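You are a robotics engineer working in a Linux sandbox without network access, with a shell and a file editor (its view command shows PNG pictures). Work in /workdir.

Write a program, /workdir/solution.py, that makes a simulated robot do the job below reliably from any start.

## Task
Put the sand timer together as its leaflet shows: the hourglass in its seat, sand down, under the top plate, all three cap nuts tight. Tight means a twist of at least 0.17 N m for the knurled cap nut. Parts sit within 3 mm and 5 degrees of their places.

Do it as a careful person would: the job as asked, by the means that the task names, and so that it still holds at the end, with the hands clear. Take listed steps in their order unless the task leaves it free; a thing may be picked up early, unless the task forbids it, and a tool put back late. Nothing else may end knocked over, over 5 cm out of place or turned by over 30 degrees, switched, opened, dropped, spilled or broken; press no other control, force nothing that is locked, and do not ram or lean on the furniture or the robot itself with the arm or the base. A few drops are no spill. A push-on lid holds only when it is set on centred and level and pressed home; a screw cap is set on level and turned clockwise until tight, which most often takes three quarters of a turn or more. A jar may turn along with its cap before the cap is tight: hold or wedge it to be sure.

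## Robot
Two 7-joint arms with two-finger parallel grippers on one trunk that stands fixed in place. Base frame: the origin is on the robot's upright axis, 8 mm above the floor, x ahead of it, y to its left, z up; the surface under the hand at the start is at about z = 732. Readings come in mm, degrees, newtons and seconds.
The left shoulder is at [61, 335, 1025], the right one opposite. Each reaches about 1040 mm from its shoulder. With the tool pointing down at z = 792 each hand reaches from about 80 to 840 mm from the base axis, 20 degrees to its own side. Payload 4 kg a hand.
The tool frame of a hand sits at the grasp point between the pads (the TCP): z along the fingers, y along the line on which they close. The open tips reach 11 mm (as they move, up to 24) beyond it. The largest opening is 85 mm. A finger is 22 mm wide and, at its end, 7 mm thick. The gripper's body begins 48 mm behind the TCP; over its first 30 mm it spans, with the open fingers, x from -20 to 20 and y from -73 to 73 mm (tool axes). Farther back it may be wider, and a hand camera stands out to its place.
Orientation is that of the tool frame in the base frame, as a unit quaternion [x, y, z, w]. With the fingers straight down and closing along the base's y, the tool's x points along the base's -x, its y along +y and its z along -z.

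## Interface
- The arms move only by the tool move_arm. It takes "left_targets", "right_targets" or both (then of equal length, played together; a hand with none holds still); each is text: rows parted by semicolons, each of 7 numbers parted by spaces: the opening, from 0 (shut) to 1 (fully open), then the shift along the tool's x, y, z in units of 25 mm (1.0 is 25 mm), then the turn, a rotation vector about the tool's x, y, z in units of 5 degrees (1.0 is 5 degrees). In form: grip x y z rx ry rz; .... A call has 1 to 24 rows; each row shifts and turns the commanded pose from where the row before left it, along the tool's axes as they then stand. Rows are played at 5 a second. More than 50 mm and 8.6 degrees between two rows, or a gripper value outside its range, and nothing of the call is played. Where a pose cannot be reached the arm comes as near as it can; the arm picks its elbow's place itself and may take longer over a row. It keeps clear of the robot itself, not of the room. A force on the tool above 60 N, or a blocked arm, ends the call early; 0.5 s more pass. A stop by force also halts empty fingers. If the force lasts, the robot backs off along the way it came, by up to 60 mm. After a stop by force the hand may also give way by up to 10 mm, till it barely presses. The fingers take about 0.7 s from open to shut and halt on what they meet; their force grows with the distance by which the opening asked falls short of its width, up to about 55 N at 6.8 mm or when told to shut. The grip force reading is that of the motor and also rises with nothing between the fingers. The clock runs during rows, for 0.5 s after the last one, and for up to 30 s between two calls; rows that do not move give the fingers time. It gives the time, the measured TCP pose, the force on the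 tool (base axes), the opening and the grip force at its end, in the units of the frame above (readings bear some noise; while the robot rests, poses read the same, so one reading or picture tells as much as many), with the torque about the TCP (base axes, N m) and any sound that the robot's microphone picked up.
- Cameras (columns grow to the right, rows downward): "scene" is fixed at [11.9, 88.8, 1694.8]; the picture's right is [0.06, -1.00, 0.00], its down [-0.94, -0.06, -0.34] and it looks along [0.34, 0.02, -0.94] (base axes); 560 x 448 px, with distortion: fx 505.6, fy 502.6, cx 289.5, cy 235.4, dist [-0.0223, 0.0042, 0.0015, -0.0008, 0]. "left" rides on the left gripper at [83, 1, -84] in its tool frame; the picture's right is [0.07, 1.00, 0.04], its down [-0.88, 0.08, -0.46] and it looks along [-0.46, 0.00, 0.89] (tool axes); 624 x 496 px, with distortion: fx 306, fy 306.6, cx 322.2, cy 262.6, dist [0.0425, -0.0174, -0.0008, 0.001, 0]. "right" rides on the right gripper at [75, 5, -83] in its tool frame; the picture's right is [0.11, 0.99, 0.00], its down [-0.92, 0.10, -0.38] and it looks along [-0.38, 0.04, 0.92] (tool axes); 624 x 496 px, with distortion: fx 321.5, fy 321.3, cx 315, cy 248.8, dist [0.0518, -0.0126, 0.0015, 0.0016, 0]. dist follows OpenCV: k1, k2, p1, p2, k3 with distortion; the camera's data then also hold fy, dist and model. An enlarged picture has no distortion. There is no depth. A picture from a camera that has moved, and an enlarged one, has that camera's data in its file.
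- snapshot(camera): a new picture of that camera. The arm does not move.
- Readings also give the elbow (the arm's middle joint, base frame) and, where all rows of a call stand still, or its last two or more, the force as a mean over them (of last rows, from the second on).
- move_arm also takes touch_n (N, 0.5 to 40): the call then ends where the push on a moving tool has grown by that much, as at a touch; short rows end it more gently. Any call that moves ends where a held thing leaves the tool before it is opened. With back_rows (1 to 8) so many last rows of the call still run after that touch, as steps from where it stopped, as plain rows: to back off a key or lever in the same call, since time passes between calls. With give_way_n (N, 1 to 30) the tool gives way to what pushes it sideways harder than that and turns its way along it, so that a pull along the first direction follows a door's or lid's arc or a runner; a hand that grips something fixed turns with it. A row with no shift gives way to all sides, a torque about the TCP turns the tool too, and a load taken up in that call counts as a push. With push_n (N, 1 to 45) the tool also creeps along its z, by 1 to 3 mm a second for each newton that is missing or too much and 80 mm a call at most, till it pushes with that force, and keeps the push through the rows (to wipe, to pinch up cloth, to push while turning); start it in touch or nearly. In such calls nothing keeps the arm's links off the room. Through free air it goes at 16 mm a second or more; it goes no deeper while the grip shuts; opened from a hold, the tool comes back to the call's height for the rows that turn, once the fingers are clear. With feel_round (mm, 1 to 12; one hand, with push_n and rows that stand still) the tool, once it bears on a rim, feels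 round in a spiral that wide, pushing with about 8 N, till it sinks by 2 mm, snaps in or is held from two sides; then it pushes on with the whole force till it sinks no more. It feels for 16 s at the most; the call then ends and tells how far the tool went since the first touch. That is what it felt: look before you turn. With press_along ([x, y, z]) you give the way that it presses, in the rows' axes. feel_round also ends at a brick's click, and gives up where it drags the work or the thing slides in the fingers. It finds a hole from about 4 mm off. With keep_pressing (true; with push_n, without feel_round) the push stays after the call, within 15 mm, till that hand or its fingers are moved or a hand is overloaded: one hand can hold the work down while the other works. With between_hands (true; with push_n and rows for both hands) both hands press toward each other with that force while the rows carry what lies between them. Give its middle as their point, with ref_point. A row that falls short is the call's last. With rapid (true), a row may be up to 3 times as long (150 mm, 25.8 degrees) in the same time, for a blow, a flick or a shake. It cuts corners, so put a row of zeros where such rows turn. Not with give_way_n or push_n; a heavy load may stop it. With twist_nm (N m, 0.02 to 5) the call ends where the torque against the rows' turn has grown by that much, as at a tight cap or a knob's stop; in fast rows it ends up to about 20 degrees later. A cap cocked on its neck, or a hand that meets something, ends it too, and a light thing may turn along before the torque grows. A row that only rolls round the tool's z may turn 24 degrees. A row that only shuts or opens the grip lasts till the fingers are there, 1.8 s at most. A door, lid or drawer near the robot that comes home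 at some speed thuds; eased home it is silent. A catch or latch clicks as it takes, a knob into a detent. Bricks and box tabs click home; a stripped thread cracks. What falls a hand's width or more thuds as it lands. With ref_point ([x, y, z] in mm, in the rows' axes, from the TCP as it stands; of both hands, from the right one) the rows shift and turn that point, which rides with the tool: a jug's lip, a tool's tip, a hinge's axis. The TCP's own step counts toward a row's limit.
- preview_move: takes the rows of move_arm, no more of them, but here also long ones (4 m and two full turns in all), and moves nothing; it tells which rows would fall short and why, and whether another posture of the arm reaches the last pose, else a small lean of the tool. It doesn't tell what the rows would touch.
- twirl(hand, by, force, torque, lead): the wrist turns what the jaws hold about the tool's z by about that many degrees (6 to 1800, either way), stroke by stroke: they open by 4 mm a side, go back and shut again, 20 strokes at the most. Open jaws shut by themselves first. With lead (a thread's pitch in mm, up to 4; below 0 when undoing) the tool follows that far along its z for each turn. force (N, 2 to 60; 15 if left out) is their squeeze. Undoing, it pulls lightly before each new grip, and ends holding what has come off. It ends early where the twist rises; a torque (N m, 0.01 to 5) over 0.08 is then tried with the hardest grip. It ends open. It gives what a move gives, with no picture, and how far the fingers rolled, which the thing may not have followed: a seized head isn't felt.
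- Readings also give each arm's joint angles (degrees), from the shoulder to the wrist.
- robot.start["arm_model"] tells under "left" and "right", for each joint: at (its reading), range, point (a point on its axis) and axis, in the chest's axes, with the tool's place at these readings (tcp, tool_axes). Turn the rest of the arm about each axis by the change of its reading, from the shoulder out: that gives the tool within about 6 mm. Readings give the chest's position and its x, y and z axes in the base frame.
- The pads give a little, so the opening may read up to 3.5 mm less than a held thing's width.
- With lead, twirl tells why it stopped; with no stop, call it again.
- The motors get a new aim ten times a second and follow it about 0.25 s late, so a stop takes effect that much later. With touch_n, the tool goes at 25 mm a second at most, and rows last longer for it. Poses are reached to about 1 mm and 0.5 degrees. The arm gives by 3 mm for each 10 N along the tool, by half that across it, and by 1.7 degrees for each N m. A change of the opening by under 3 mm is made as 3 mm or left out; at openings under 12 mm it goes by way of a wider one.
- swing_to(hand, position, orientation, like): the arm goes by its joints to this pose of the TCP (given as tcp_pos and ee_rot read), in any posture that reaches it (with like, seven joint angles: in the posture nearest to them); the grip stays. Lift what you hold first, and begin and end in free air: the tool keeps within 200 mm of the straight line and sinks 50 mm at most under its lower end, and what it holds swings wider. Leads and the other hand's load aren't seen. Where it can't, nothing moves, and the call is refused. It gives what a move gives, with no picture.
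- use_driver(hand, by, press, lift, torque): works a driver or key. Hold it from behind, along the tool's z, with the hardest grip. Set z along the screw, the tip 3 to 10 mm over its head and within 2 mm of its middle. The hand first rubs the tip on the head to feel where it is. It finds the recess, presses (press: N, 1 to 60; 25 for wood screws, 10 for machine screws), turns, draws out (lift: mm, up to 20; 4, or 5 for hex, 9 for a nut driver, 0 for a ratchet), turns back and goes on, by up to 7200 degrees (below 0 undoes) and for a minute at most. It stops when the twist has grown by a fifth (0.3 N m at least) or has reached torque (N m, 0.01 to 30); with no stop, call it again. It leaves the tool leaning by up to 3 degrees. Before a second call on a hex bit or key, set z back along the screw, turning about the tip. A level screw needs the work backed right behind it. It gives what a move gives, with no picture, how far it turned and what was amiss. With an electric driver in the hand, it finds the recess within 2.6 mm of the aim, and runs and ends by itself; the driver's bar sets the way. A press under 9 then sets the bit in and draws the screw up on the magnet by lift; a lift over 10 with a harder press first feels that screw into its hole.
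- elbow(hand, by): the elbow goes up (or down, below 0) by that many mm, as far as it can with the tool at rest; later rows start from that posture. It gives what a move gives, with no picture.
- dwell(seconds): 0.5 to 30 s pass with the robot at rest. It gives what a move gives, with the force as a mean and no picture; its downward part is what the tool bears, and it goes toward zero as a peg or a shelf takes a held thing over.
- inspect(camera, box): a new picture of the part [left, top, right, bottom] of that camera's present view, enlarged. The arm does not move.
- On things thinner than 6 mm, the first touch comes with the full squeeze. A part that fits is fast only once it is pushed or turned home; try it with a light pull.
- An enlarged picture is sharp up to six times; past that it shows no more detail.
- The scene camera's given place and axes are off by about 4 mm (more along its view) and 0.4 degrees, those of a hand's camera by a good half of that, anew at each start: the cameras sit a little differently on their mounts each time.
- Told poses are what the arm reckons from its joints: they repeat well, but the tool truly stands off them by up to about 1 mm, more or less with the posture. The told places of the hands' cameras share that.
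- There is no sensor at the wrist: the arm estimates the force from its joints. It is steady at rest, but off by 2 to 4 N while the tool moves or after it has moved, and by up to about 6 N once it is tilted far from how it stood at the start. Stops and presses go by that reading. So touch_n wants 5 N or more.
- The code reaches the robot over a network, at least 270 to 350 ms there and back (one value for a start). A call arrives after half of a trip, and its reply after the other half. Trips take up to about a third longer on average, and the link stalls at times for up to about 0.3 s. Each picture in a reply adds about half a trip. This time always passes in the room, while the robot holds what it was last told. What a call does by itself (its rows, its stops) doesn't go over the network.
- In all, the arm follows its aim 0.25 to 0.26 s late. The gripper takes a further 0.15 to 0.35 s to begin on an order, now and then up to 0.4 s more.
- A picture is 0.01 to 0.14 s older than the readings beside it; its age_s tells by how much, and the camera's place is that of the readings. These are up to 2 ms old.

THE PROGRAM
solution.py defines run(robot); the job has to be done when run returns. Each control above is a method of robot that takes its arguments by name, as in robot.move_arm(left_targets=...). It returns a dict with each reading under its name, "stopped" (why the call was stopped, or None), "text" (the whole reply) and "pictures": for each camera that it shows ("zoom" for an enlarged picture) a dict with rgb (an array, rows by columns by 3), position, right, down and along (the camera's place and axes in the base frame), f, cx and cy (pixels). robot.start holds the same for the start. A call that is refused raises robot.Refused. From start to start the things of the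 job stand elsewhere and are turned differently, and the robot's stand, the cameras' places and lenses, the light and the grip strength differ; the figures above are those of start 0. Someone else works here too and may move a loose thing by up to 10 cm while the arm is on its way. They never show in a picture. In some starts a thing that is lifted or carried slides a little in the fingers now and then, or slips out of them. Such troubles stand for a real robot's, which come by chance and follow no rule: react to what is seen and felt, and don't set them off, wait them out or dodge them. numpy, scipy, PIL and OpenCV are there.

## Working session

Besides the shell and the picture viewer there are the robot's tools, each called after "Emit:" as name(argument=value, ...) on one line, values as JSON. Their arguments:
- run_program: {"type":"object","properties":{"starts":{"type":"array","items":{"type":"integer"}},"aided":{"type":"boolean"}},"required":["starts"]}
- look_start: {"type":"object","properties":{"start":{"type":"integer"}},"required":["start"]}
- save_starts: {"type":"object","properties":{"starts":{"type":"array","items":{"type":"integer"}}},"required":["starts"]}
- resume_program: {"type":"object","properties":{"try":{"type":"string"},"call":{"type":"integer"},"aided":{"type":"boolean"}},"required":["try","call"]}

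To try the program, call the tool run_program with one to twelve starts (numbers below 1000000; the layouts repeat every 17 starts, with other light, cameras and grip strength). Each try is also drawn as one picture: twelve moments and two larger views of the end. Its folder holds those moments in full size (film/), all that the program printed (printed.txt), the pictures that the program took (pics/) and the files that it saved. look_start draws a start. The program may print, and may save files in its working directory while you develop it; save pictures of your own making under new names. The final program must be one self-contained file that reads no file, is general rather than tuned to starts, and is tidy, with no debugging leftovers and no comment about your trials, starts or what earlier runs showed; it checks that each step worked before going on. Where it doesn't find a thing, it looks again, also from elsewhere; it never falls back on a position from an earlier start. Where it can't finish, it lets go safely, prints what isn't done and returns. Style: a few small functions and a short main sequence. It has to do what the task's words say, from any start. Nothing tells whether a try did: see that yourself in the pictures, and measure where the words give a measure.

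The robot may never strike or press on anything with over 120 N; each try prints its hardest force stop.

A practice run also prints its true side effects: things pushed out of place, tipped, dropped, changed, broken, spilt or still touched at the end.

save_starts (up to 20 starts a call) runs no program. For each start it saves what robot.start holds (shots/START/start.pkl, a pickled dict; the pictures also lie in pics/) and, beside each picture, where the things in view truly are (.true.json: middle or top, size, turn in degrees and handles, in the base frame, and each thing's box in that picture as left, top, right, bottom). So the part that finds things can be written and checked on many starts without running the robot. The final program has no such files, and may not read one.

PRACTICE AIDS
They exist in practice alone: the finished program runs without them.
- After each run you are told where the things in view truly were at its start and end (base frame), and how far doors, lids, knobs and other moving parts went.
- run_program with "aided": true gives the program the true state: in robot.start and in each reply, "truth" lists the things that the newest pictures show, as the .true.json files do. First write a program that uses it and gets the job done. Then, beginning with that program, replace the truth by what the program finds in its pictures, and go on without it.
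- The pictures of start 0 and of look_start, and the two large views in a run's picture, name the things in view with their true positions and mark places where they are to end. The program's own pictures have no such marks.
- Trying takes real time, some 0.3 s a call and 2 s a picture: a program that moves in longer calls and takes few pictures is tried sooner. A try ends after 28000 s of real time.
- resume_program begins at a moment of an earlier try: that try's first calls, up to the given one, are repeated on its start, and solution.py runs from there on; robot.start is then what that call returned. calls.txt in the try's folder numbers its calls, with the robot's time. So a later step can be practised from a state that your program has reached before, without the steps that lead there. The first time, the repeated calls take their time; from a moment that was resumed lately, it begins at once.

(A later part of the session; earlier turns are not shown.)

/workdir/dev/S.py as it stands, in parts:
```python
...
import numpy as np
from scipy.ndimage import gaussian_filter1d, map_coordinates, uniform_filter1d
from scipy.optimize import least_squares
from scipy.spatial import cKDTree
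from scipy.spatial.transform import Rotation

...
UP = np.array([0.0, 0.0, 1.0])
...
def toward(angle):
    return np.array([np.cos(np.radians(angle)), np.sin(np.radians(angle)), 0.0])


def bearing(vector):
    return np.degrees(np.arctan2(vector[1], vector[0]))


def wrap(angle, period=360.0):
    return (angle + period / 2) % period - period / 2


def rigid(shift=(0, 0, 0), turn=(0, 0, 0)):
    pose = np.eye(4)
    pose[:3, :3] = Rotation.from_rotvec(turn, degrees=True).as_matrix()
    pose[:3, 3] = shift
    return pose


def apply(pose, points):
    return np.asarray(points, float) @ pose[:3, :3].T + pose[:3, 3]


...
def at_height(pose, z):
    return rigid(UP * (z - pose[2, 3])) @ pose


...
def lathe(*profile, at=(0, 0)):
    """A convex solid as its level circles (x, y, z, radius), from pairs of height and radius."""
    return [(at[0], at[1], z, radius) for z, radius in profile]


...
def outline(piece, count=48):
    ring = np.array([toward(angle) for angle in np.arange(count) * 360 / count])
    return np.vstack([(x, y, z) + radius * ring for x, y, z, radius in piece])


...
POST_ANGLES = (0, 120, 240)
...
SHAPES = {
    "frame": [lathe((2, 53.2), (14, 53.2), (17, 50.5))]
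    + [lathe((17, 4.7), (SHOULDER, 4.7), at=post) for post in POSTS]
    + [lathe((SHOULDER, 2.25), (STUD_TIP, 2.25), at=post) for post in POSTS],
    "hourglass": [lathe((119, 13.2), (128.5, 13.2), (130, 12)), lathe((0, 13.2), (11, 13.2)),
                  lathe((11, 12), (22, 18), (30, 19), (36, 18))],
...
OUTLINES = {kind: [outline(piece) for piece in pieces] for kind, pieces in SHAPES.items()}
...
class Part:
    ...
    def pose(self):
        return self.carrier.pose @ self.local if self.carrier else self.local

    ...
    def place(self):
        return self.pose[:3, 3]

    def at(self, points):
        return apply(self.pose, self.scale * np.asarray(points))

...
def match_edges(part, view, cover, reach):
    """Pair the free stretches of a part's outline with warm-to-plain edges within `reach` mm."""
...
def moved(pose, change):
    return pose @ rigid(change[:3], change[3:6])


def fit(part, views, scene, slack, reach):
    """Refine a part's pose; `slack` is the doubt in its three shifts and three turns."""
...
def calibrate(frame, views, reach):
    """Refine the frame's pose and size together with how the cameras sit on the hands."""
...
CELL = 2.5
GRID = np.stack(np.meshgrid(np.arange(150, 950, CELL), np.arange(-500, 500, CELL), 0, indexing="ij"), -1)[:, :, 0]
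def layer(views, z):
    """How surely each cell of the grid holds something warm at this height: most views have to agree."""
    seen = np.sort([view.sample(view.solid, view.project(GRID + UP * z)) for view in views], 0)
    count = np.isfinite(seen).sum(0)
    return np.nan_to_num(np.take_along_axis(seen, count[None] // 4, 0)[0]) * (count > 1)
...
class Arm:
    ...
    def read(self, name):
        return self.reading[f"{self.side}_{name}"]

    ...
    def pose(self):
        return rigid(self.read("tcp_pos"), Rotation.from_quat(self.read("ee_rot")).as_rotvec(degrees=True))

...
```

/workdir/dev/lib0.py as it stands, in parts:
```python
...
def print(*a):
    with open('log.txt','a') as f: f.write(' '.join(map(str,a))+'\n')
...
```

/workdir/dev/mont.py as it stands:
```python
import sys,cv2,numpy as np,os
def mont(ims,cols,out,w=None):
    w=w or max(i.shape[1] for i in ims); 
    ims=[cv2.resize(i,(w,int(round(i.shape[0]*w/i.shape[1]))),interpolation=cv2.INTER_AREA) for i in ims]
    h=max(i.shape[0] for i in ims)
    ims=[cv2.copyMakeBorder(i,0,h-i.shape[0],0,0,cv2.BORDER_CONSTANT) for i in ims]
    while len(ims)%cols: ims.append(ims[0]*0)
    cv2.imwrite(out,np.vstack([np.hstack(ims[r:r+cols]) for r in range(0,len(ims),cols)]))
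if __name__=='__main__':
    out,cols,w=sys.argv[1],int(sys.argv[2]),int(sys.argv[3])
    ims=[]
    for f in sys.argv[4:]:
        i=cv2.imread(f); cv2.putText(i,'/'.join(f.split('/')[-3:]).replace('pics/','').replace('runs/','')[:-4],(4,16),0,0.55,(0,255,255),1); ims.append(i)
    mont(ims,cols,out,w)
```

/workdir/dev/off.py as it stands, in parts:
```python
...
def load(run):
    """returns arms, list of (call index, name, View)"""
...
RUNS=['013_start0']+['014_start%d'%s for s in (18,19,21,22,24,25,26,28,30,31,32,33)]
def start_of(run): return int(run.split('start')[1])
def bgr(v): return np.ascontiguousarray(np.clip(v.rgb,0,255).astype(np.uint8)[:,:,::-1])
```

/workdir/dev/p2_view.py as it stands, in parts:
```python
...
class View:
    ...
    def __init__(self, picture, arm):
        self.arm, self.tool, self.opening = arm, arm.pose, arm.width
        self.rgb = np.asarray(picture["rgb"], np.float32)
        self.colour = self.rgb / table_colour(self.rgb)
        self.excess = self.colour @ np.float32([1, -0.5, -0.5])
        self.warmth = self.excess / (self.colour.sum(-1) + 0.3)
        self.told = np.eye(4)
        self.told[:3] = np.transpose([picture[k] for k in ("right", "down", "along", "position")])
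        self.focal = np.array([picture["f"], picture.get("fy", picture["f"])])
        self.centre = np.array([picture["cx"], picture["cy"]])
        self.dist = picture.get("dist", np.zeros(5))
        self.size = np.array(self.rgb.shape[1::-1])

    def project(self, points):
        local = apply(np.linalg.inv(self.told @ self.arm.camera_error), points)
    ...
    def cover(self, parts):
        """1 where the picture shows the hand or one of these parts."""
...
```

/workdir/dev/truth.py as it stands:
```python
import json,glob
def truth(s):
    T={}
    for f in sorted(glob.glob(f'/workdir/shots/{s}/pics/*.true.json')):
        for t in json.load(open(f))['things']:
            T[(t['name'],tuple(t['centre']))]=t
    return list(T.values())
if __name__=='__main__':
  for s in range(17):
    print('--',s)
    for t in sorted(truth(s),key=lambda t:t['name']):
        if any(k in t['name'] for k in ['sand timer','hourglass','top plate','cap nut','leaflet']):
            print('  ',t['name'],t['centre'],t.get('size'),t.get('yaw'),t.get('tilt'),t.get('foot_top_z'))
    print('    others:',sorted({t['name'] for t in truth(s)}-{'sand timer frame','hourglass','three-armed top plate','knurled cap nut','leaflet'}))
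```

View /workdir/dev/a.png

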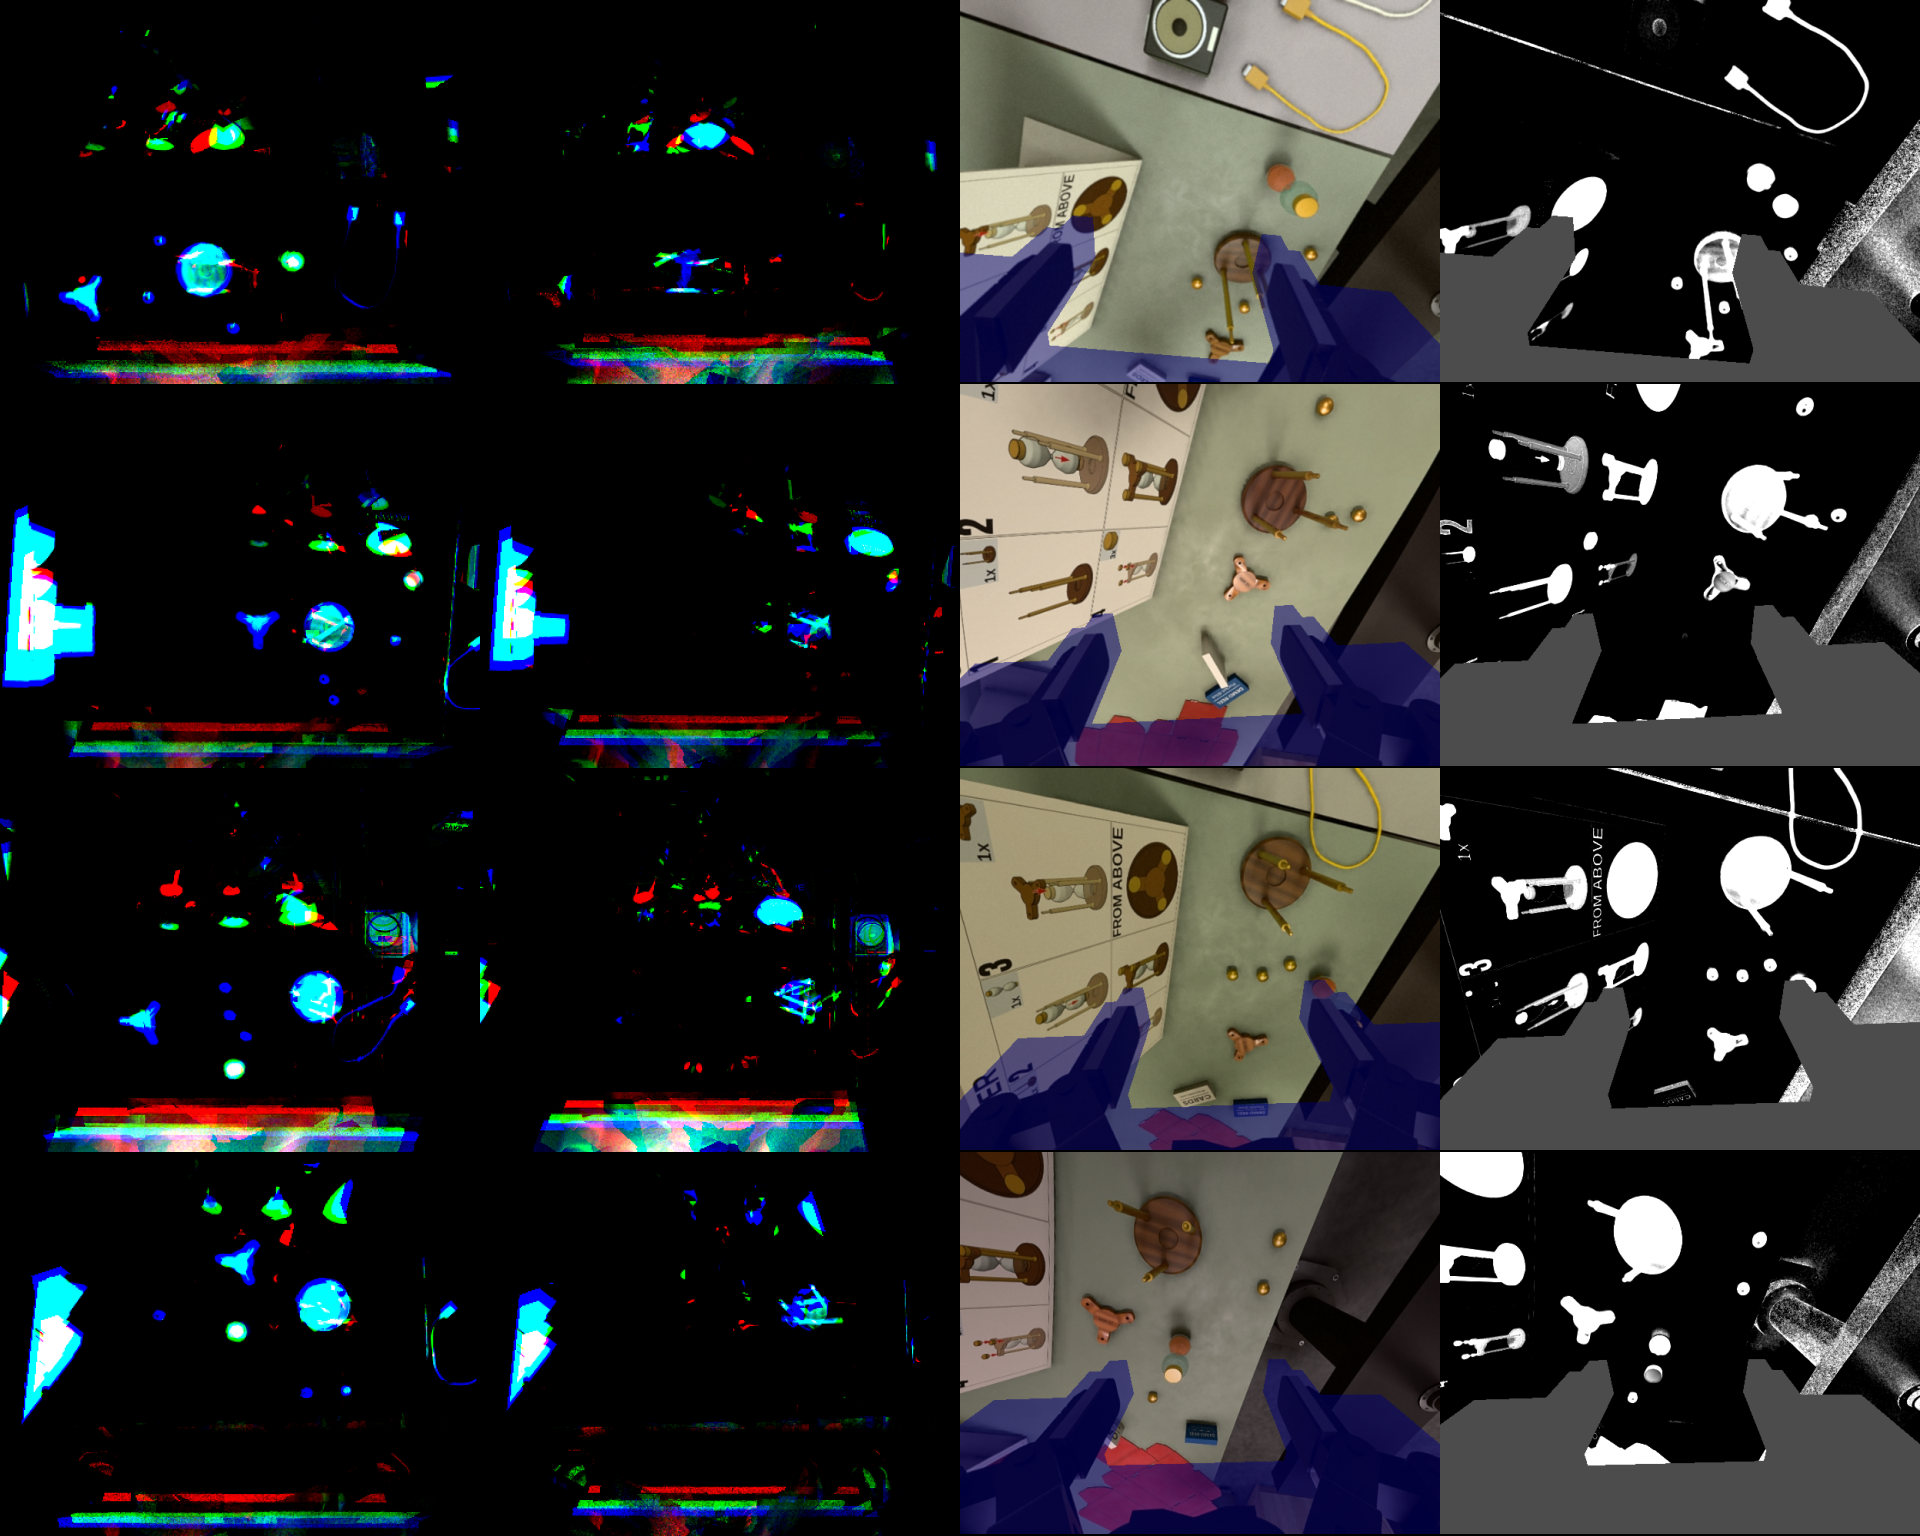

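```bash
cd /workdir/dev && python3 - <<'EOF'
s=open('p2_view.py').read()
s=s.replace('''        self.warmth = self.excess / (self.colour.sum(-1) + 0.3)
''','''        self.warmth = self.excess / np.maximum(self.colour.sum(-1) + 0.3, 1.5)
''')
s=s.replace('''        self.size = np.array(self.rgb.shape[1::-1])
''','''        self.size = np.array(self.rgb.shape[1::-1])
        self.solid = np.where(self.cover([]), np.nan, np.clip((self.warmth - 0.04) / 0.06, 0, 1))
''')
open('p2_view.py','w').write(s)
s=open('p3_vision.py').read()
s+='''

def stencil(part, height):
    """A filter that answers to the part's section at this height with nothing warm around it."""
    inside = np.zeros((61, 61), np.float32)
    for cloud in OUTLINES[part.kind]:
        points = part.at(cloud)
        if points[:, 2].min() < height < points[:, 2].max():
            corners = ((points[:, 1::-1] / CELL + 30) * 8).round().astype(np.int32)
            cv2.fillConvexPoly(inside, cv2.convexHull(corners), 1, shift=3)
    distance = distance_transform_edt(1 - inside) * CELL
    around, inside = (distance > 2.5) & (distance < 9), cv2.blur(inside, (3, 3)) ** 3
    return inside / inside.sum() - around / around.sum()


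def search(kind, views, table, scale, allowed, count):
    """The likeliest `count` places of a kind of part, with their scores."""
    heights = table + scale * np.array(SECTIONS[kind])
    layers = [layer(views, z) for z in heights]
    guesses = [Part(kind, rigid(UP * table, UP * yaw), scale) for yaw in range(0, 120, 6 if kind in ("frame", "plate") else 120)]
    scores = allowed * np.array([np.mean([cv2.filter2D(cells, -1, stencil(guess, z)) for cells, z in zip(layers, heights)], 0)
                                 for guess in guesses])
    for _ in range(count):
        which, *cell = np.unravel_index(scores.argmax(), scores.shape)
        yield scores.max(), Part(kind, rigid(GRID[tuple(cell)]) @ guesses[which].pose, scale)
        scores[:, np.linalg.norm(GRID - GRID[tuple(cell)], axis=-1) < 16] = 0


SECTIONS = {"frame": (9, 9, 60, 90, 120), "hourglass": (28, 124), "plate": (6,), "nut": (8,)}


def find_leaflet(views, table, allowed):
    """The pose of the middle of the leaflet's front edge, from its drawings on their sloping plane."""
    drawings = sum(np.roll(layer(views, table + z) * allowed, -round(z / LEAFLET_SLOPE / CELL), 0) for z in range(20, 180, 15))
    drawings = np.sqrt(drawings)
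    offsets = np.stack(np.meshgrid(*[np.arange(-80, 81) * CELL] * 2, 0, indexing="ij"), -1)[:, :, 0]
    yaws, scores = range(-30, 31, 2), []
    for yaw in yaws:
        across, along = offsets @ toward(yaw), offsets @ toward(yaw + 90)
        ridge = (1 - (across / 10) ** 2) * np.exp(-(across / 10) ** 2 / 2) * np.clip((200 - abs(along)) / 80, 0, 1)
        scores.append(cv2.filter2D(drawings, -1, ridge))
    which, *cell = np.unravel_index(np.argmax(scores), np.shape(scores))
    return rigid(GRID[tuple(cell)] + UP * table, UP * yaws[which]), drawings

LEAFLET_SLOPE = 1.96
'''
open('p3_vision.py','w').write(s)
s=open('p0_head.py').read()
s=s.replace('''from scipy.ndimage import gaussian_filter1d, map_coordinates, uniform_filter1d
from scipy.optimize import least_squares
from scipy.spatial import cKDTree
''','''from scipy.ndimage import distance_transform_edt, gaussian_filter1d, map_coordinates, uniform_filter1d
''')
open('p0_head.py','w').write(s)
EOF
cat >> off.py <<'EOF'
def gt(r):
    s=start_of(r)%17; T={}
    for t in truth(s)+truth(s+17): T[(t['name'],tuple(np.round(np.array(t['centre'][:2])/8)))]=t
    out={'nut':[], 'leaflet':[]}
    for t in T.values():
        n=t['name']; c=np.array(t['centre'],float); z=t['foot_top_z'] if 'foot_top_z' in t else [0,0]; c[2]=z[0]
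        if 'timer frame' in n: out['frame']=(c,t['yaw']+90,(z[1]-z[0])/158.5)
        elif n=='hourglass': out['hourglass']=(c,0)
        elif 'top plate' in n: out['plate']=(c-8*S.toward(t['yaw']+90),t['yaw']+90)
        elif 'cap nut' in n: out['nut'].append(c)
        elif 'leaflet' in n: out['leaflet'].append((c,t['yaw'],t['size']))
    return out
def draw(v,parts,scene=None,reach=1.2):
    im=bgr(v); cov=v.cover(scene or parts)
    for p in parts:
        pts,n,e,f,tol=S.match_edges(p,v,cov,reach); px=v.project(p.at(pts)); err=((px-e)*n).sum(1)/tol
        for a,b,ff,er in zip(px,e,f,err):
            cv2.circle(im,tuple(np.round(a).astype(int)),1,(0,255,0) if ff and abs(er)<2.5 else (0,0,255) if not ff else (255,0,255),-1)
    return im
EOF
cat > t4.py <<'EOF'
from off import *
from S import *
import time
ims=[]
for r in RUNS:
    arms,V=load(r); G=gt(r); W=V[:8]; t=time.time()
    allowed=np.ones(GRID.shape[:2],bool)
    c=list(search('frame',W,740,1.04,allowed,1)); sc,fr=c[0]
    y0=wrap(bearing(fr.pose[:3,0])-G['frame'][1],120)
    q=calibrate(fr,W,10); t1=time.time()-t
    line=f"{r[-7:]} F {sc:.2f} y0 {y0:.0f} q{q:.2f} {fr.place-G['frame'][0]} {wrap(bearing(fr.pose[:3,0])-G['frame'][1],120):.1f} s{fr.scale/G['frame'][2]:.3f} |"
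    z0=fr.place[2]; scene=[fr]
    far=lambda p,d: np.linalg.norm((GRID-p.place)[...,:2],axis=-1)>d
    allowed&=far(fr,60)
    for kind,n,d in (('hourglass',1,25),('plate',1,50),('nut',5,0)):
        for sc,p in search(kind,W,z0,fr.scale,allowed,n):
            q=fit(p,W,scene+[p],(5,5,0,0,0,8 if kind=='plate' else 0),5)
            e=min(np.linalg.norm((p.place-g)[:2]) for g in (G['nut'] if kind=='nut' else [G[kind][0]]))
            line+=f" {kind[0]} {sc:.2f} q{q:.2f} e{e:.0f}"
            if d: scene.append(p); allowed&=far(p,d)
    L,dr=find_leaflet(W,z0,allowed&(GRID[...,0]>450))
    g=min(G['leaflet'],key=lambda l:np.linalg.norm(l[0]-L[:3,3]))
    print(line,'| L',apply(np.linalg.inv(L),g[0])[:2].round(),round(bearing(L[:3,0])-g[1]-90),f'{t1:.1f} {time.time()-t:.1f}s')
    ims.append(cv2.cvtColor((dr[::-1,::-1]*100).clip(0,255).astype(np.uint8),cv2.COLOR_GRAY2BGR))
mont(ims,5,'a.png',380)
EOF
python3 t4.py
```

```text
_start0 F 0.69 y0 -1 q0.97 [1.41 1.94 6.65] 0.3 s0.978 | h 0.96 q0.97 e2 p 0.93 q0.97 e1 n 0.91 q1.00 e3 n 0.89 q1.00 e2 n 0.88 q1.00 e2 n 0.78 q0.34 e325 n 0.78 q0.73 e345 | L [92. 24.] 0 1.1 2.9s
start18 F 0.66 y0 0 q0.97 [ 0.93 -1.06  3.28] -0.4 s0.980 | h 0.97 q0.99 e2 p 0.95 q1.00 e2 n 0.96 q1.00 e2 n 0.96 q1.00 e2 n 0.96 q1.00 e1 n 0.80 q0.53 e239 n 0.69 q0.17 e347 | L [ 92. -17.] 0 1.1 3.0s
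start19 F 0.61 y0 -1 q0.99 [ 0.32 -0.41  0.48] -0.4 s0.985 | h 0.93 q0.98 e1 p 0.96 q1.00 e1 n 0.94 q1.00 e0 n 0.93 q1.00 e1 n 0.92 q1.00 e1 n 0.80 q0.25 e342 n 0.75 q0.49 e502 | L [ 92. -11.] -1 1.1 3.2s
start21 F 0.83 y0 -3 q0.98 [ 0.3  -0.69 -1.07] -0.1 s0.983 | h 0.89 q0.96 e1 p 0.93 q1.00 e2 n 0.95 q1.00 e1 n 0.93 q1.00 e1 n 0.93 q1.00 e1 n 0.80 q0.42 e109 n 0.75 q0.76 e334 | L [ 91. -16.] 0 1.1 3.0s
start22 F 0.67 y0 2 q0.98 [ 0.02 -0.31  0.21] 0.1 s0.984 | h 0.87 q0.89 e1 p 0.94 q1.00 e1 n 0.91 q1.00 e1 n 0.89 q1.00 e1 n 0.88 q1.00 e1 n 0.77 q0.37 e242 n 0.63 q0.15 e238 | L [93. -4.] 0 1.1 3.0s
start24 F 0.63 y0 1 q0.99 [ 1.89 -0.5   0.85] -0.1 s0.988 | h 0.93 q0.97 e2 p 0.95 q1.00 e1 n 0.98 q1.00 e3 n 0.97 q1.00 e2 n 0.93 q1.00 e2 n 0.77 q0.36 e352 n 0.74 q0.79 e144 | L [90. 16.] -1 1.1 3.0s
start25 F 0.76 y0 -5 q0.97 [ 0.4  -0.78 -0.21] -0.3 s0.983 | h 0.91 q1.00 e2 p 0.95 q1.00 e1 n 0.97 q1.00 e1 n 0.97 q1.00 e2 n 0.96 q1.00 e1 n 0.88 q0.52 e469 n 0.71 q0.71 e348 | L [91. -8.] 0 1.1 3.0s
start26 F 0.84 y0 0 q0.97 [-1.21  0.95 -2.12] 0.1 s0.987 | h 0.95 q0.98 e2 p 0.98 q1.00 e2 n 0.93 q1.00 e1 n 0.92 q1.00 e1 n 0.91 q1.00 e1 n 0.81 q0.35 e270 n 0.72 q0.76 e253 | L [ 94. -32.] 1 1.1 3.0s
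start28 F 0.78 y0 3 q0.97 [-0.59  1.28  2.18] 0.4 s0.979 | h 0.96 q0.99 e1 p 0.92 q1.00 e2 n 0.97 q1.00 e1 n 0.97 q1.00 e0 n 0.94 q1.00 e2 n 0.70 q0.48 e251 n 0.69 q0.68 e221 | L [94. 24.] 0 1.1 3.0s
start30 F 0.78 y0 3 q0.98 [-0.61 -0.78  1.98] -0.0 s0.980 | h 0.81 q0.94 e2 p 0.96 q1.00 e2 n 0.97 q1.00 e1 n 0.96 q1.00 e1 n 0.96 q1.00 e2 n 0.76 q0.39 e287 n 0.72 q0.74 e302 | L [ 93. -12.] 1 1.1 3.1s
start31 F 0.64 y0 1 q0.95 [ 0.16  0.69 -1.08] -0.2 s0.983 | h 0.84 q0.98 e1 p 0.94 q1.00 e1 n 0.96 q0.99 e1 n 0.94 q1.00 e1 n 0.91 q1.00 e0 n 0.87 q0.63 e327 n 0.77 q0.42 e243 | L [ 92. -15.] 0 1.1 3.0sTraceback (most recent call last):
  File "/workdir/dev/t4.py", line 22, in <module>
    g=min(G['leaflet'],key=lambda l:np.linalg.norm(l[0]-L[:3,3]))
ValueError: min() iterable argument is empty
```

```bash
cd /workdir/dev && cat > t5.py <<'EOF'
from off import *
from S import *
ims=[]
for r in [RUNS[1],RUNS[3]]:
    arms,V=load(r); G=gt(r); W=V[:8]
    fr=Part('frame',rigid(G['frame'][0],UP*G['frame'][1]),G['frame'][2]*0.983)
    calibrate(fr,W,10); q=calibrate(fr,V[:12],4); print(q,fr.place-G['frame'][0],fr.scale/G['frame'][2])
    ims+= [draw(V[9],[fr])]
    pl=Part('plate',at_height(rigid(G['plate'][0],UP*G['plate'][1]),fr.place[2]),fr.scale)
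    print(fit(pl,[V[13]],[pl],(5,5,0,0,0,5),4),pl.place-G['plate'][0]); ims.append(draw(V[13],[pl]))
    hg=Part('hourglass',at_height(rigid(G['hourglass'][0]),fr.place[2]),fr.scale)
    print(fit(hg,[V[12]],[hg],(5,5,0,0,0,0),4),hg.place-G['hourglass'][0]); ims.append(draw(V[12],[hg]))
mont(ims,3,'a.png',624)
EOF
python3 t5.py
```

```text
0.9813638288860652 [-0.82 -0.18  2.58] 0.9833741771365899
0.9717741935483871 [-0.33 -0.87  2.58]
0.47305389221556887 [-1.63 -0.99  2.58]
0.984009360374415 [-0.36  0.61 -2.61] 0.9950725069807506
0.9328621908127208 [-0.23  0.86 -2.61]
0.5279187817258884 [-0.35 -0.23 -2.61]
```

View /workdir/dev/a.png

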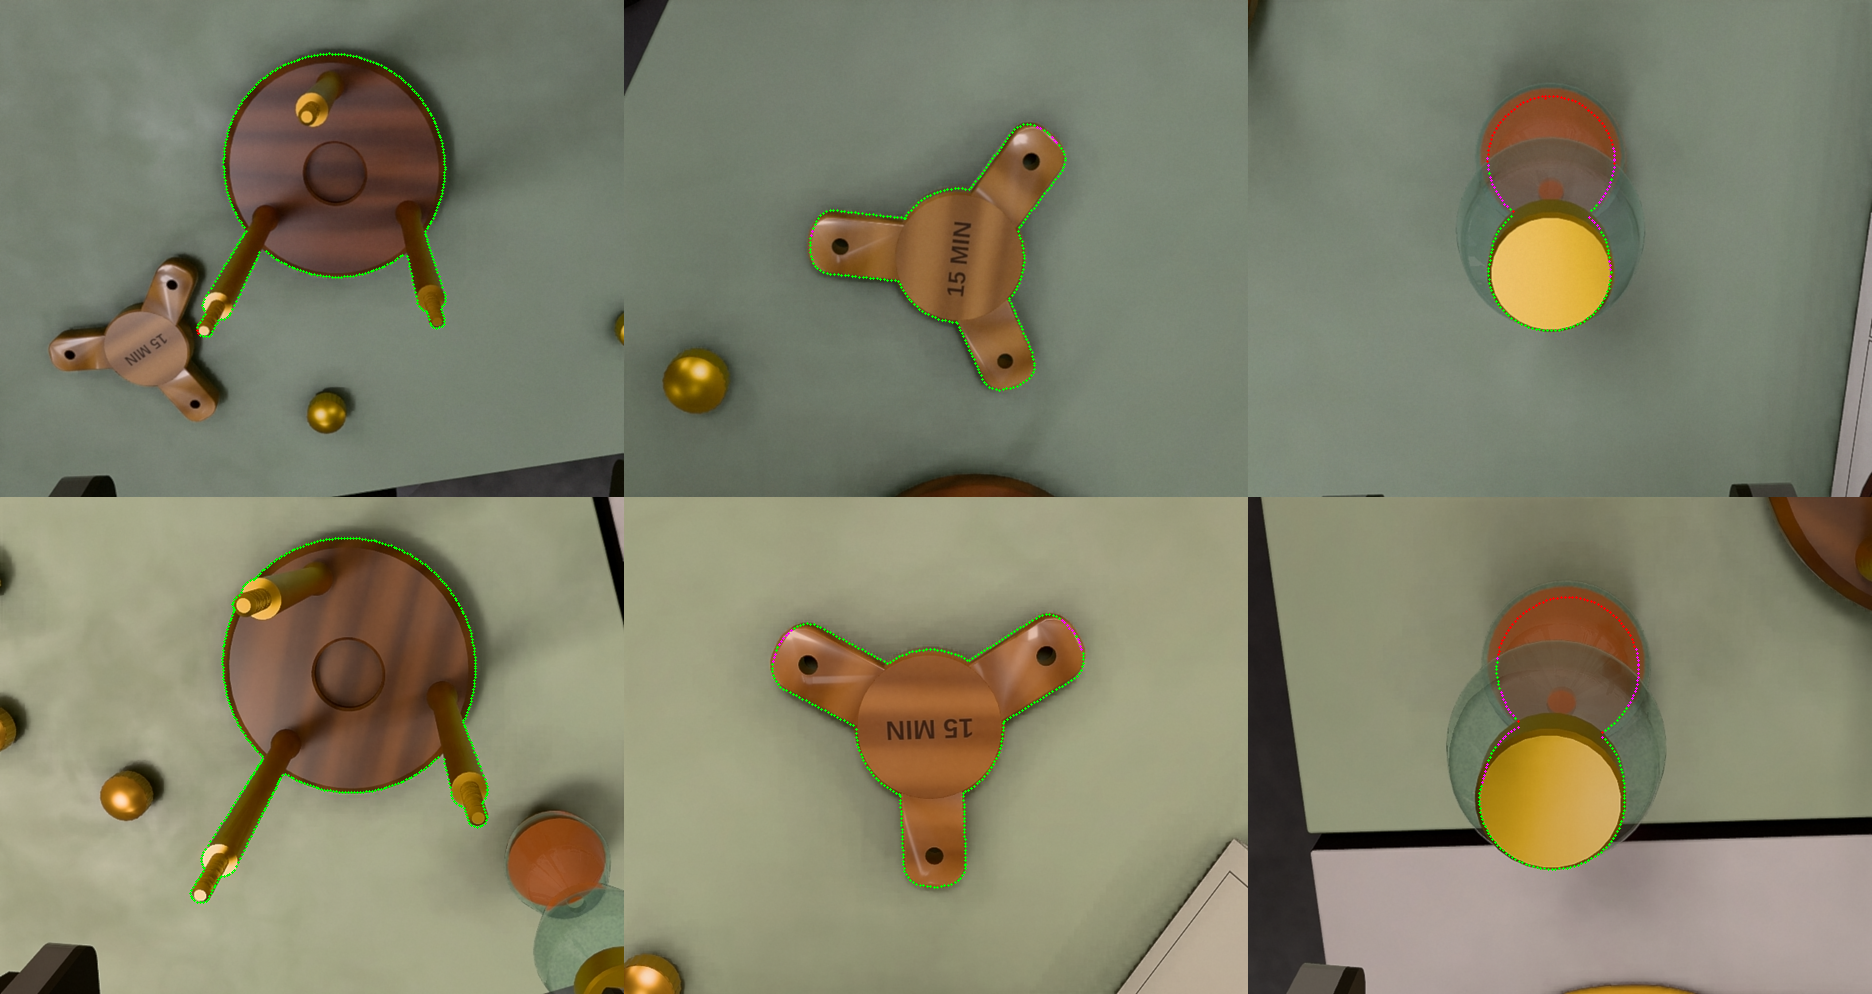

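```bash
cd /workdir/dev && cat > shape.py <<'EOF'
from off import *
from S import *
from scipy.optimize import least_squares
def sd(edges,clouds):
    best=np.full(len(edges),1e9)
    for px in clouds:
        h=cv2.convexHull(px.astype(np.float32),returnPoints=False)[:,0]; a=px[h]; e=np.roll(a,-1,0)-a; l=np.linalg.norm(e,axis=1); k=l>1e-3
        n=e[k,::-1]*(1,-1)/l[k,None]; best=np.minimum(best,(edges@n.T-(a[k]*n).sum(1)).max(1))
    return best
def frame_shape(p):
    rb,z1,z2,rt,R,rp,sh,rs,tip=p; P=[R*toward(a) for a in POST_ANGLES]
    return [lathe((z1,rb),(z2,rb),(17,rt))]+[lathe((17,rp),(sh,rp),at=q) for q in P]+[lathe((sh,rs),(tip-.6,rs),(tip,rs-.5),at=q) for q in P]
def glass_shape(p):
    rc,c0,top,r1,r2,r3,zs=p
    return [lathe((c0,rc),(top-1.3,rc),(top,rc-.8)),lathe((0,rc),(top-c0,rc)),lathe((11,12),(18,r1),(26,r2),(zs,r3))]
def plate_shape(p):
    rh,th,w,rc,e1,e2=p
    def arm(a):
        cs=[r*toward(a)+s*toward(a+90) for r,s in ((20,w-rc),(20,rc-w),(e1-rc,w-rc),(e1-rc,rc-w),(e2-rc,0))]
        return [c for at in cs for c in lathe((0,rc),(th-1,rc),(th,rc-1),at=at)]
    return [lathe((0,rh),(th-1,rh),(th,rh-1))]+[arm(a) for a in POST_ANGLES]
def nut_shape(p):
    r,z1,z2,top=p
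    return [lathe((0,6.7),(z1,r),(z2,r),(z2+.7*(top-z2),.55*r),(top,.1))]
def shapefit(kind,fn,p0,sig,items,reach=2.5):
    """items: (part, views, scene, slack)"""
    p=np.array(p0,float)
    for it,rad in enumerate((reach,1.5)):
        OUTLINES[kind]=[outline(q) for q in fn(p)]
        data=[]
        for i,(part,views,scene,slack) in enumerate(items):
            for v in views:
                pts,n,e,f,tol=match_edges(part,v,v.cover(scene),rad)
                if f.sum()>10: data.append((i,v,e[f],tol))
        base=[x[0].pose for x in items]; free=[np.nonzero(x[3])[0] for x in items]; off=np.cumsum([len(p)]+[len(f) for f in free])
        def poses(x):
            out=[]
            for i,it in enumerate(items):
                c=np.zeros(6); c[free[i]]=x[off[i]:off[i+1]]*np.array(it[3])[free[i]]; out.append(moved(base[i],c))
            return out
        def res(x):
            cl=[outline(q,32) for q in fn(p0+x[:len(p)]*sig)]; P=poses(x)
            return np.concatenate([sd(e,[v.project(apply(P[i],c*items[i][0].scale)) for c in cl])/tol for i,v,e,tol in data]+[x*1.0])
        s=least_squares(res,np.r_[(p-p0)/sig,np.zeros(off[-1]-len(p))],loss='soft_l1',max_nfev=8,diff_step=None,jac=lambda x:np.transpose([(res(x+1e-2*d)-r0)/1e-2 for r0 in [res(x)] for d in np.eye(len(x))]))
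        p=p0+s.x[:len(p)]*sig
        for it_,P in zip(items,poses(s.x)): it_[0].local=P if not it_[0].carrier else np.linalg.inv(it_[0].carrier.pose)@P
    OUTLINES[kind]=[outline(q) for q in fn(p)]
    return p,np.median(abs(s.fun))
if __name__=='__main__':
  R={k:[] for k in 'fhpn'}
  for r in RUNS:
    arms,V=load(r); G=gt(r); W=V[:8]; z0=G['frame'][0][2]; s=G['frame'][2]
    OUTLINES['frame']=[outline(q) for q in SHAPES['frame']]
    fr=Part('frame',rigid(G['frame'][0],UP*G['frame'][1]),s*0.985)
    calibrate(fr,W,10); calibrate(fr,V[:12],4)
    dz=z0-fr.place[2]; fr.local[2,3]=z0; ratio=fr.scale/s; fr.scale=s
    for a in arms.values(): a.camera_error=rigid(a.mount[:3,:3].T@(-UP*dz))@a.camera_error
    mk=lambda k,c,y=0: Part(k,at_height(rigid(c,UP*y),z0),s)
    pl=mk('plate',*G['plate']); hg=mk('hourglass',G['hourglass'][0]); nuts=[mk('nut',c) for c in G['nut']]; scene=[fr,pl,hg]+nuts
    a=shapefit('frame',frame_shape,np.array([52.5,2,14,50.5,39.8,4.7,138,2.25,157]),np.array([2,1,1,1,2,1,3,1,3]),[(fr,V,scene,(1,1,0,0,0,1))]); R['f'].append(np.r_[s,ratio,a[0],a[1]])
    a=shapefit('hourglass',glass_shape,np.array([13.4,119,130,18,21,21,33]),np.array([1,2,3,2,2,2,3]),[(hg,V,scene,(2,2,0,0,0,0))],3.5); R['h'].append(np.r_[s,a[0],a[1]])
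    a=shapefit('plate',plate_shape,np.array([22,12.6,9.7,6.5,49.8,50.4]),np.array([1,1,1,2,1,1]),[(pl,V[8:],scene,(2,2,0,0,0,2))]); R['p'].append(np.r_[s,a[0],a[1]])
    a=shapefit('nut',nut_shape,np.array([10.3,3.5,12.5,16.3]),np.array([1,1,1,1]),[(n,V[8:],scene,(2,2,0,0,0,0)) for n in nuts]); R['n'].append(np.r_[s,a[0],a[1]])
  for k,v in R.items(): v=np.array(v); v=v[np.argsort(v[:,0])]; print(k); print(v); print(np.median(v,0))
EOF
time python3 shape.py
```

```text
f
[[  0.95   0.99  52.79   4.7   13.2   48.48  39.57   4.41 137.59   2.3  156.23   0.28]
 [  0.97   0.98  52.6    1.86  13.29  48.84  39.45   4.35 137.67   2.28 155.95   0.29]
 [  0.97   0.99  52.79   2.96  13.4   48.49  39.64   4.46 137.53   2.31 156.47   0.23]
 [  0.98   0.99  52.79   3.08  13.26  48.55  39.56   4.45 137.4    2.33 156.65   0.35]
 [  1.03   0.99  53.03   2.29  13.22  48.61  39.73   4.49 137.81   2.36 157.05   0.2 ]
 [  1.03   0.99  52.86   4.79  13.25  48.93  39.6    4.5  137.39   2.35 156.42   0.23]
 [  1.03   0.99  52.93   3.94  13.45  48.58  39.72   4.51 137.47   2.36 156.51   0.3 ]
 [  1.03   0.98  52.74   2.72  13.43  48.25  39.5    4.51 136.98   2.35 155.82   0.25]
 [  1.04   0.98  52.5    1.96  13.24  48.73  39.38   4.43 136.71   2.33 155.66   0.31]
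 [  1.08   0.98  52.3    0.98  13.76  48.52  39.35   4.43 136.26   2.3  155.18   0.36]
 [  1.09   1.    53.2    5.73  13.48  49.35  39.86   4.48 138.87   2.36 157.76   0.6 ]
 [  1.1    0.99  53.12   4.71  13.51  49.3   39.81   4.5  138.32   2.35 157.35   0.28]
 [  1.11   0.99  52.67   1.72  13.62  48.97  39.55   4.46 137.27   2.34 156.21   0.37]]
[  1.03   0.99  52.79   2.96  13.4   48.61  39.57   4.46 137.47   2.34 156.42   0.29]
h
[[  0.95  13.34 117.17 128.27  18.64  20.62  20.87  27.82   0.47]
 [  0.97  13.09 117.38 129.02  18.14  20.55  20.77  28.36   0.44]
 [  0.97  13.45 118.16 128.73  17.65  20.54  20.87  28.33   0.23]
 [  0.98  13.38 117.08 128.59  18.39  20.34  20.87  28.13   0.32]
 [  1.03  13.32 118.01 129.95  18.01  20.36  20.88  28.9    0.37]
 [  1.03  13.47 117.97 128.82  18.15  20.49  20.9   28.4    0.25]
 [  1.03  13.4  118.7  129.22  18.38  20.33  20.82  28.88   0.36]
 [  1.03  13.42 117.24 128.55  18.85  20.28  20.75  28.57   0.46]
 [  1.04  13.49 117.97 128.88  17.69  20.81  20.67  28.04   0.29]
 [  1.08  13.35 116.96 127.93  18.62  20.27  20.69  28.31   0.38]
 [  1.09  13.39 119.68 130.76  16.33  20.47  20.96  29.62   0.52]
 [  1.1   13.43 117.68 128.87  18.24  20.34  20.96  28.3    0.42]
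 [  1.11  13.48 117.42 127.77  18.18  20.91  20.53  29.11   0.43]]
[  1.03  13.4  117.68 128.82  18.18  20.47  20.87  28.36   0.38]
p
[[ 0.95 21.97 11.24  9.45  7.55 50.31 50.31  0.76]
 [ 0.97 21.75 12.75  9.32  7.18 49.66 49.96  0.44]
 [ 0.97 22.54  5.5   9.9   8.1  51.34 51.41  0.17]
 [ 0.98 22.1  12.44  9.4   7.72 50.21 50.46  0.51]
 [ 1.03 22.05 12.89  9.35  7.29 50.08 50.32  0.33]
 [ 1.03 22.47  9.94  9.69  7.57 50.42 50.71  0.41]
 [ 1.03 21.88 13.23  9.3   6.98 50.4  50.58  0.22]
 [ 1.03 22.02 12.53  9.42  7.31 49.87 50.03  0.46]
 [ 1.04 21.92 12.67  9.38  7.21 50.23 50.42  0.14]
 [ 1.08 22.5   6.04  9.71  8.05 50.87 50.9   0.31]
 [ 1.09 22.62  6.45  9.91  7.73 51.42 51.62  0.4 ]
 [ 1.1  21.75 13.81  9.28  7.53 50.23 50.39  0.71]
 [ 1.11 21.97 12.95  9.44  7.73 49.94 49.94  0.45]]
[ 1.03 22.02 12.53  9.42  7.55 50.23 50.42  0.41]
n
[[ 0.95 10.53  1.62 10.5  16.3   0.66]
 [ 0.97 10.45  2.75 11.52 16.3   0.34]
 [ 0.97 10.58  3.28 11.96 16.3   0.21]
 [ 0.98 10.56  3.29 11.96 16.3   0.34]
 [ 1.03 10.59  3.52 12.5  16.3   0.28]
 [ 1.03 10.66  3.47 11.78 16.3   0.36]
 [ 1.03 10.6   3.45 11.88 16.3   0.32]
 [ 1.03 10.53  2.95 12.03 16.3   0.36]
 [ 1.04 10.45  2.84 11.72 16.3   0.52]
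 [ 1.08 10.51  2.86 11.37 16.3   0.65]
 [ 1.09 10.54  3.82 13.54 16.3   0.46]
 [ 1.1  10.59  3.79 12.71 16.3   0.32]
 [ 1.11 10.54  3.2  11.86 16.3   0.33]]
[ 1.03 10.54  3.28 11.88 16.3   0.34]
real	0m39.901s
user	0m54.325s
sys	0m0.524s
```

```bash
cd /workdir && sed -n '/^def run/,$p' runs/007_start3/solution.py | cut -c1-220; tail -22 runs/007_start3/printed.txt | cut -c1-200; sed -n '/^def run/,$p' runs/011_start3/solution.py | cut -c1-220; grep -i -m6 -A1 twirl runs/011_start3/printed.txt | cut -c1-330
```

```text
def run(robot):
    a=Arm(robot,'right'); b=Arm(robot,'left')
    z0=740; R=40.3
    c=np.array([474,-15,z0])
    g=c+35*u(-9)
    a.go(a.p+[0,0,5])
    for off in (3.2,2.4,1.6,0.8,0):
        a.go(g+[0,off,190],down(-9),step=2)
        a.go(g+[0,off,159+26-24],down(-9),step=1.5,touch_n=6)
        if a.p[2]<915: break
    b.zoom([474,-15,895],60)
    tr(robot.snapshot(camera='scene'))
    a.jaw(32)
    a.go(g+[0,0,260])
    a.zoom([474,-15,892],60)
    b.zoom([474,-15,895],60)
    n=np.array([345,-150,z0])
    a.go(n+[0,0,260],down(-60))
    a.go(n+[0,0,80],down(-60))
    a.zoom(n+[0,0,8],25)
    a.go(n+[0,0,26.5],down(-60),step=10)
    a.jaw(0)
    a.zoom(n+[0,0,8],25)
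    a.go(n+[0,0,260])
    post=c+R*u(111)
    a.go(post+[0,0,260],down(-160))
    a.go(post+[0,0,159+26.5+5],step=10)
    a.zoom(post+[0,0,165],25)
    b.zoom(post+[0,0,165],25)
    a.go(post+[0,0,159+26.5-10],step=1,touch_n=5)
    b.zoom(post+[0,0,165],25)
    tr(robot.snapshot(camera='scene'))
    for i in range(3):
        a.st=robot.twirl(hand='right',by=720,force=20,torque=0.25,lead=0.8); a.show('twirl')
        tr(robot.snapshot(camera='scene'))
    b.zoom(post+[0,0,165],25)
def run(robot):
    a=Arm(robot,'right'); b=Arm(robot,'left')
    def st():
        t=robot.snapshot(camera='scene')['truth']
        print([(x['name'][:7],x['centre'],x['yaw']) for x in t if x['centre'][2]>800 and x['name'][:4] in('sand','knur')])
    def tq():
        r=[robot.dwell(seconds=1) for i in range(3)]
        print('   Tz R',[x['right_ft_torque'][2] for x in r],'L',[x['left_ft_torque'][2] for x in r],'FL',r[-1]['left_wrist_force'],'FR',r[-1]['right_wrist_force'])
    a.st=robot.twirl(hand='right',by=720,force=20,torque=0.1,lead=0.8); a.show('twirl'); st()
    a.grip=31/85
    a.play([[a.grip,0,0,0,0,0,-4]]*4); a.show('back')
    for t in (0.1,0.2,0.2,0.3,0.3,0.4,0.5,0.7):
        a.play([[a.grip,0,0,0,0,0,0.6]]*1)
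        a.jaw(0); tq()
        a.play([[0,0,0,0,0,0,0.3]]*24,twist_nm=t); a.show('twist %.2f'%t); tq(); st()
        a.jaw(30)
        a.play([[a.grip,0,0,0,0,0,-4]]*1)
```

```bash
cd /workdir && for r in 008 010 012; do echo "== $r"; sed -n '/^def run/,$p' runs/${r}_start3/solution.py | cut -c1-200; done; ls runs/012_start3; grep -h -i -o "stopped: [^|]*\|the fingers rolled[^|]*" runs/0{07,10,11,12}_start3/*.txt | cut -c1-200 | sort | uniq -c | sort -rn | head; tail -5 runs/012_start3/calls.txt | cut -c1-300
```

```text
== 008
def run(robot):
    a=Arm(robot,'right'); b=Arm(robot,'left')
    z0=740; R=40.3
    c=np.array([431,50,z0])
    p0=a.p; R0=a.R
    a.go(p0+[0,0,60])
    for yaw in (-180,-90):
        a.go([440,-40,980],down(yaw))
        b.zoom([440,-40,1070],135)
    a.go(p0+[0,0,60],R0)
    b.st=robot.swing_to(hand='left',position=[400,300,1000],orientation=list(Ro.from_matrix(down(-141)).as_quat()),like=[-10,19,-26,92,9,71,-90]); b.show('swing'); b.cp=b.p; b.cR=b.R
    b.jaw(0)
    Rl=Ro.from_rotvec(45*u(129+90),degrees=True).as_matrix()@down(-141)
    tip=c+44*u(129)+[0,0,17+5]
    tcp=tip-24*Rl[:,2]
    b.go(tcp+100*u(129)+[0,0,150],Rl)
    b.go(tcp+[0,0,12],step=15)
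    b.go(tcp+[0,0,-8],step=1.5,touch_n=8)
    b.play([[0,0,0,0,0,0,0]]*10,push_n=25,press_along=list(Rl.T@[0,0,-1]),keep_pressing=True); b.show('press')
    b.zoom(c+[0,0,80],160,'scene')
    b.zoom(tip,50)
    a.go(p0+[0,0,-3],step=10)
    for tq in (0.2,0.3,0.4,0.5,0.7,1.0):
        a.st=robot.twirl(hand='right',by=360,force=20,torque=tq,lead=0.8); a.show('twirl %.2f'%tq); b.st=a.st; b.show('   left')
        t=robot.snapshot(camera='scene')['truth']
        print([(x['name'][:7],x['centre'],x['yaw']) for x in t if x['centre'][2]>800 and x['name']!='leaflet'])
== 010
def run(robot):
    a=Arm(robot,'right'); b=Arm(robot,'left')
    z0=740; R=40.3
    c=np.array([431,50,z0])
    p0=a.p; R0=down(-160)
    a.go(p0+[0,0,60],R0)
    b.st=robot.swing_to(hand='left',position=[440,300,1000],orientation=list(Ro.from_matrix(down(75)).as_quat()),like=[-10,19,-26,92,9,71,105]); b.show('swing'); b.cp=b.p; b.cR=b.R
    b.jaw(28)
    Rl=Ro.from_rotvec(70*u(75+90),degrees=True).as_matrix()@down(75)
    tip=c+R*u(69)+[0,0,77]
    tcp=tip-13*Rl[:,2]
    b.go(tcp+70*u(75)+[0,0,150],Rl)
    b.go(tcp+70*u(75),Rl)
    b.zoom(c+[0,0,10],70)
    if b.go(tcp,step=5,touch_n=8): return
    b.jaw(0)
    b.zoom(c+[0,0,80],160,'scene')
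    def st():
        t=robot.snapshot(camera='scene')['truth']
        print([(x['name'][:7],x['centre'],x['yaw']) for x in t if x['centre'][2]>800 and x['name'][:4] in('sand','knur')], a.st['left_tcp_pos'],a.st['left_wrist_force'],a.st['left_ft_torque'])
        return [x['centre'] for x in t if x['centre'][2]>800 and x['name'][:4]=='knur']
    n=st()[0]
    a.go([n[0],n[1],950],step=10)
    a.go([n[0],n[1],918.5],step=10)
    for tq in (0.2,0.2,0.3,0.4,0.5,0.7,1.0):
        a.st=robot.twirl(hand='right',by=360,force=20,torque=tq,lead=0.8); a.show('twirl %.2f'%tq)
        st()
== 012
def run(robot):
    a=Arm(robot,'right'); b=Arm(robot,'left')
    def st():
        t=robot.snapshot(camera='scene')['truth']
        print([(x['name'][:7],x['centre'],x['yaw'],x['tilt']) for x in t if x['centre'][2]>800 and x['name'][:4] in('sand','knur')])
    post=np.array([474,-15,740])+40.3*u(111)
    for off in (4,3.2,2.4,1.6,0.8,0):
        a.go(post+[0,off,189],down(-160),step=2)
        a.go(post+[0,off,178],step=1,touch_n=6); st()
        if a.p[2]<924: break
    b.zoom(post+[0,0,165],25)
    a.jaw(32); st()
    robot.dwell(seconds=10); st()
    b.zoom(post+[0,0,165],25)
    a.jaw(0)
    for i in range(3):
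        a.play([[0,0,0,0.001,0,0,2]]*6); a.show('turn'); st()
    a.go(a.p+[0,0,3],a.R,step=0.5); st()
    # view of the base from low down
    b.st=robot.swing_to(hand='left',position=[480,250,900],orientation=list(Ro.from_matrix(Ro.from_euler('z',-90,degrees=True).as_matrix()@Ro.from_euler('y',-75,degrees=True).as_matrix()@down(0)).as_q
    b.go([480,200,832],touch_n=8)
    b.zoom([474,-15,750],60)
calls.txt
film
film.png
log.txt
pics
printed.txt
solution.py
      6 stopped: the twist at the wrist rose to the torque asked for']
      1 stopped: the jaws are shut, and hold nothing']
      1 stopped: the grip shut on nothing']
119 168.1 s snapshot
120 169.9 s swing_to
121 174.1 s move_arm
122 174.4 s snapshot
123 174.8 s inspect
```

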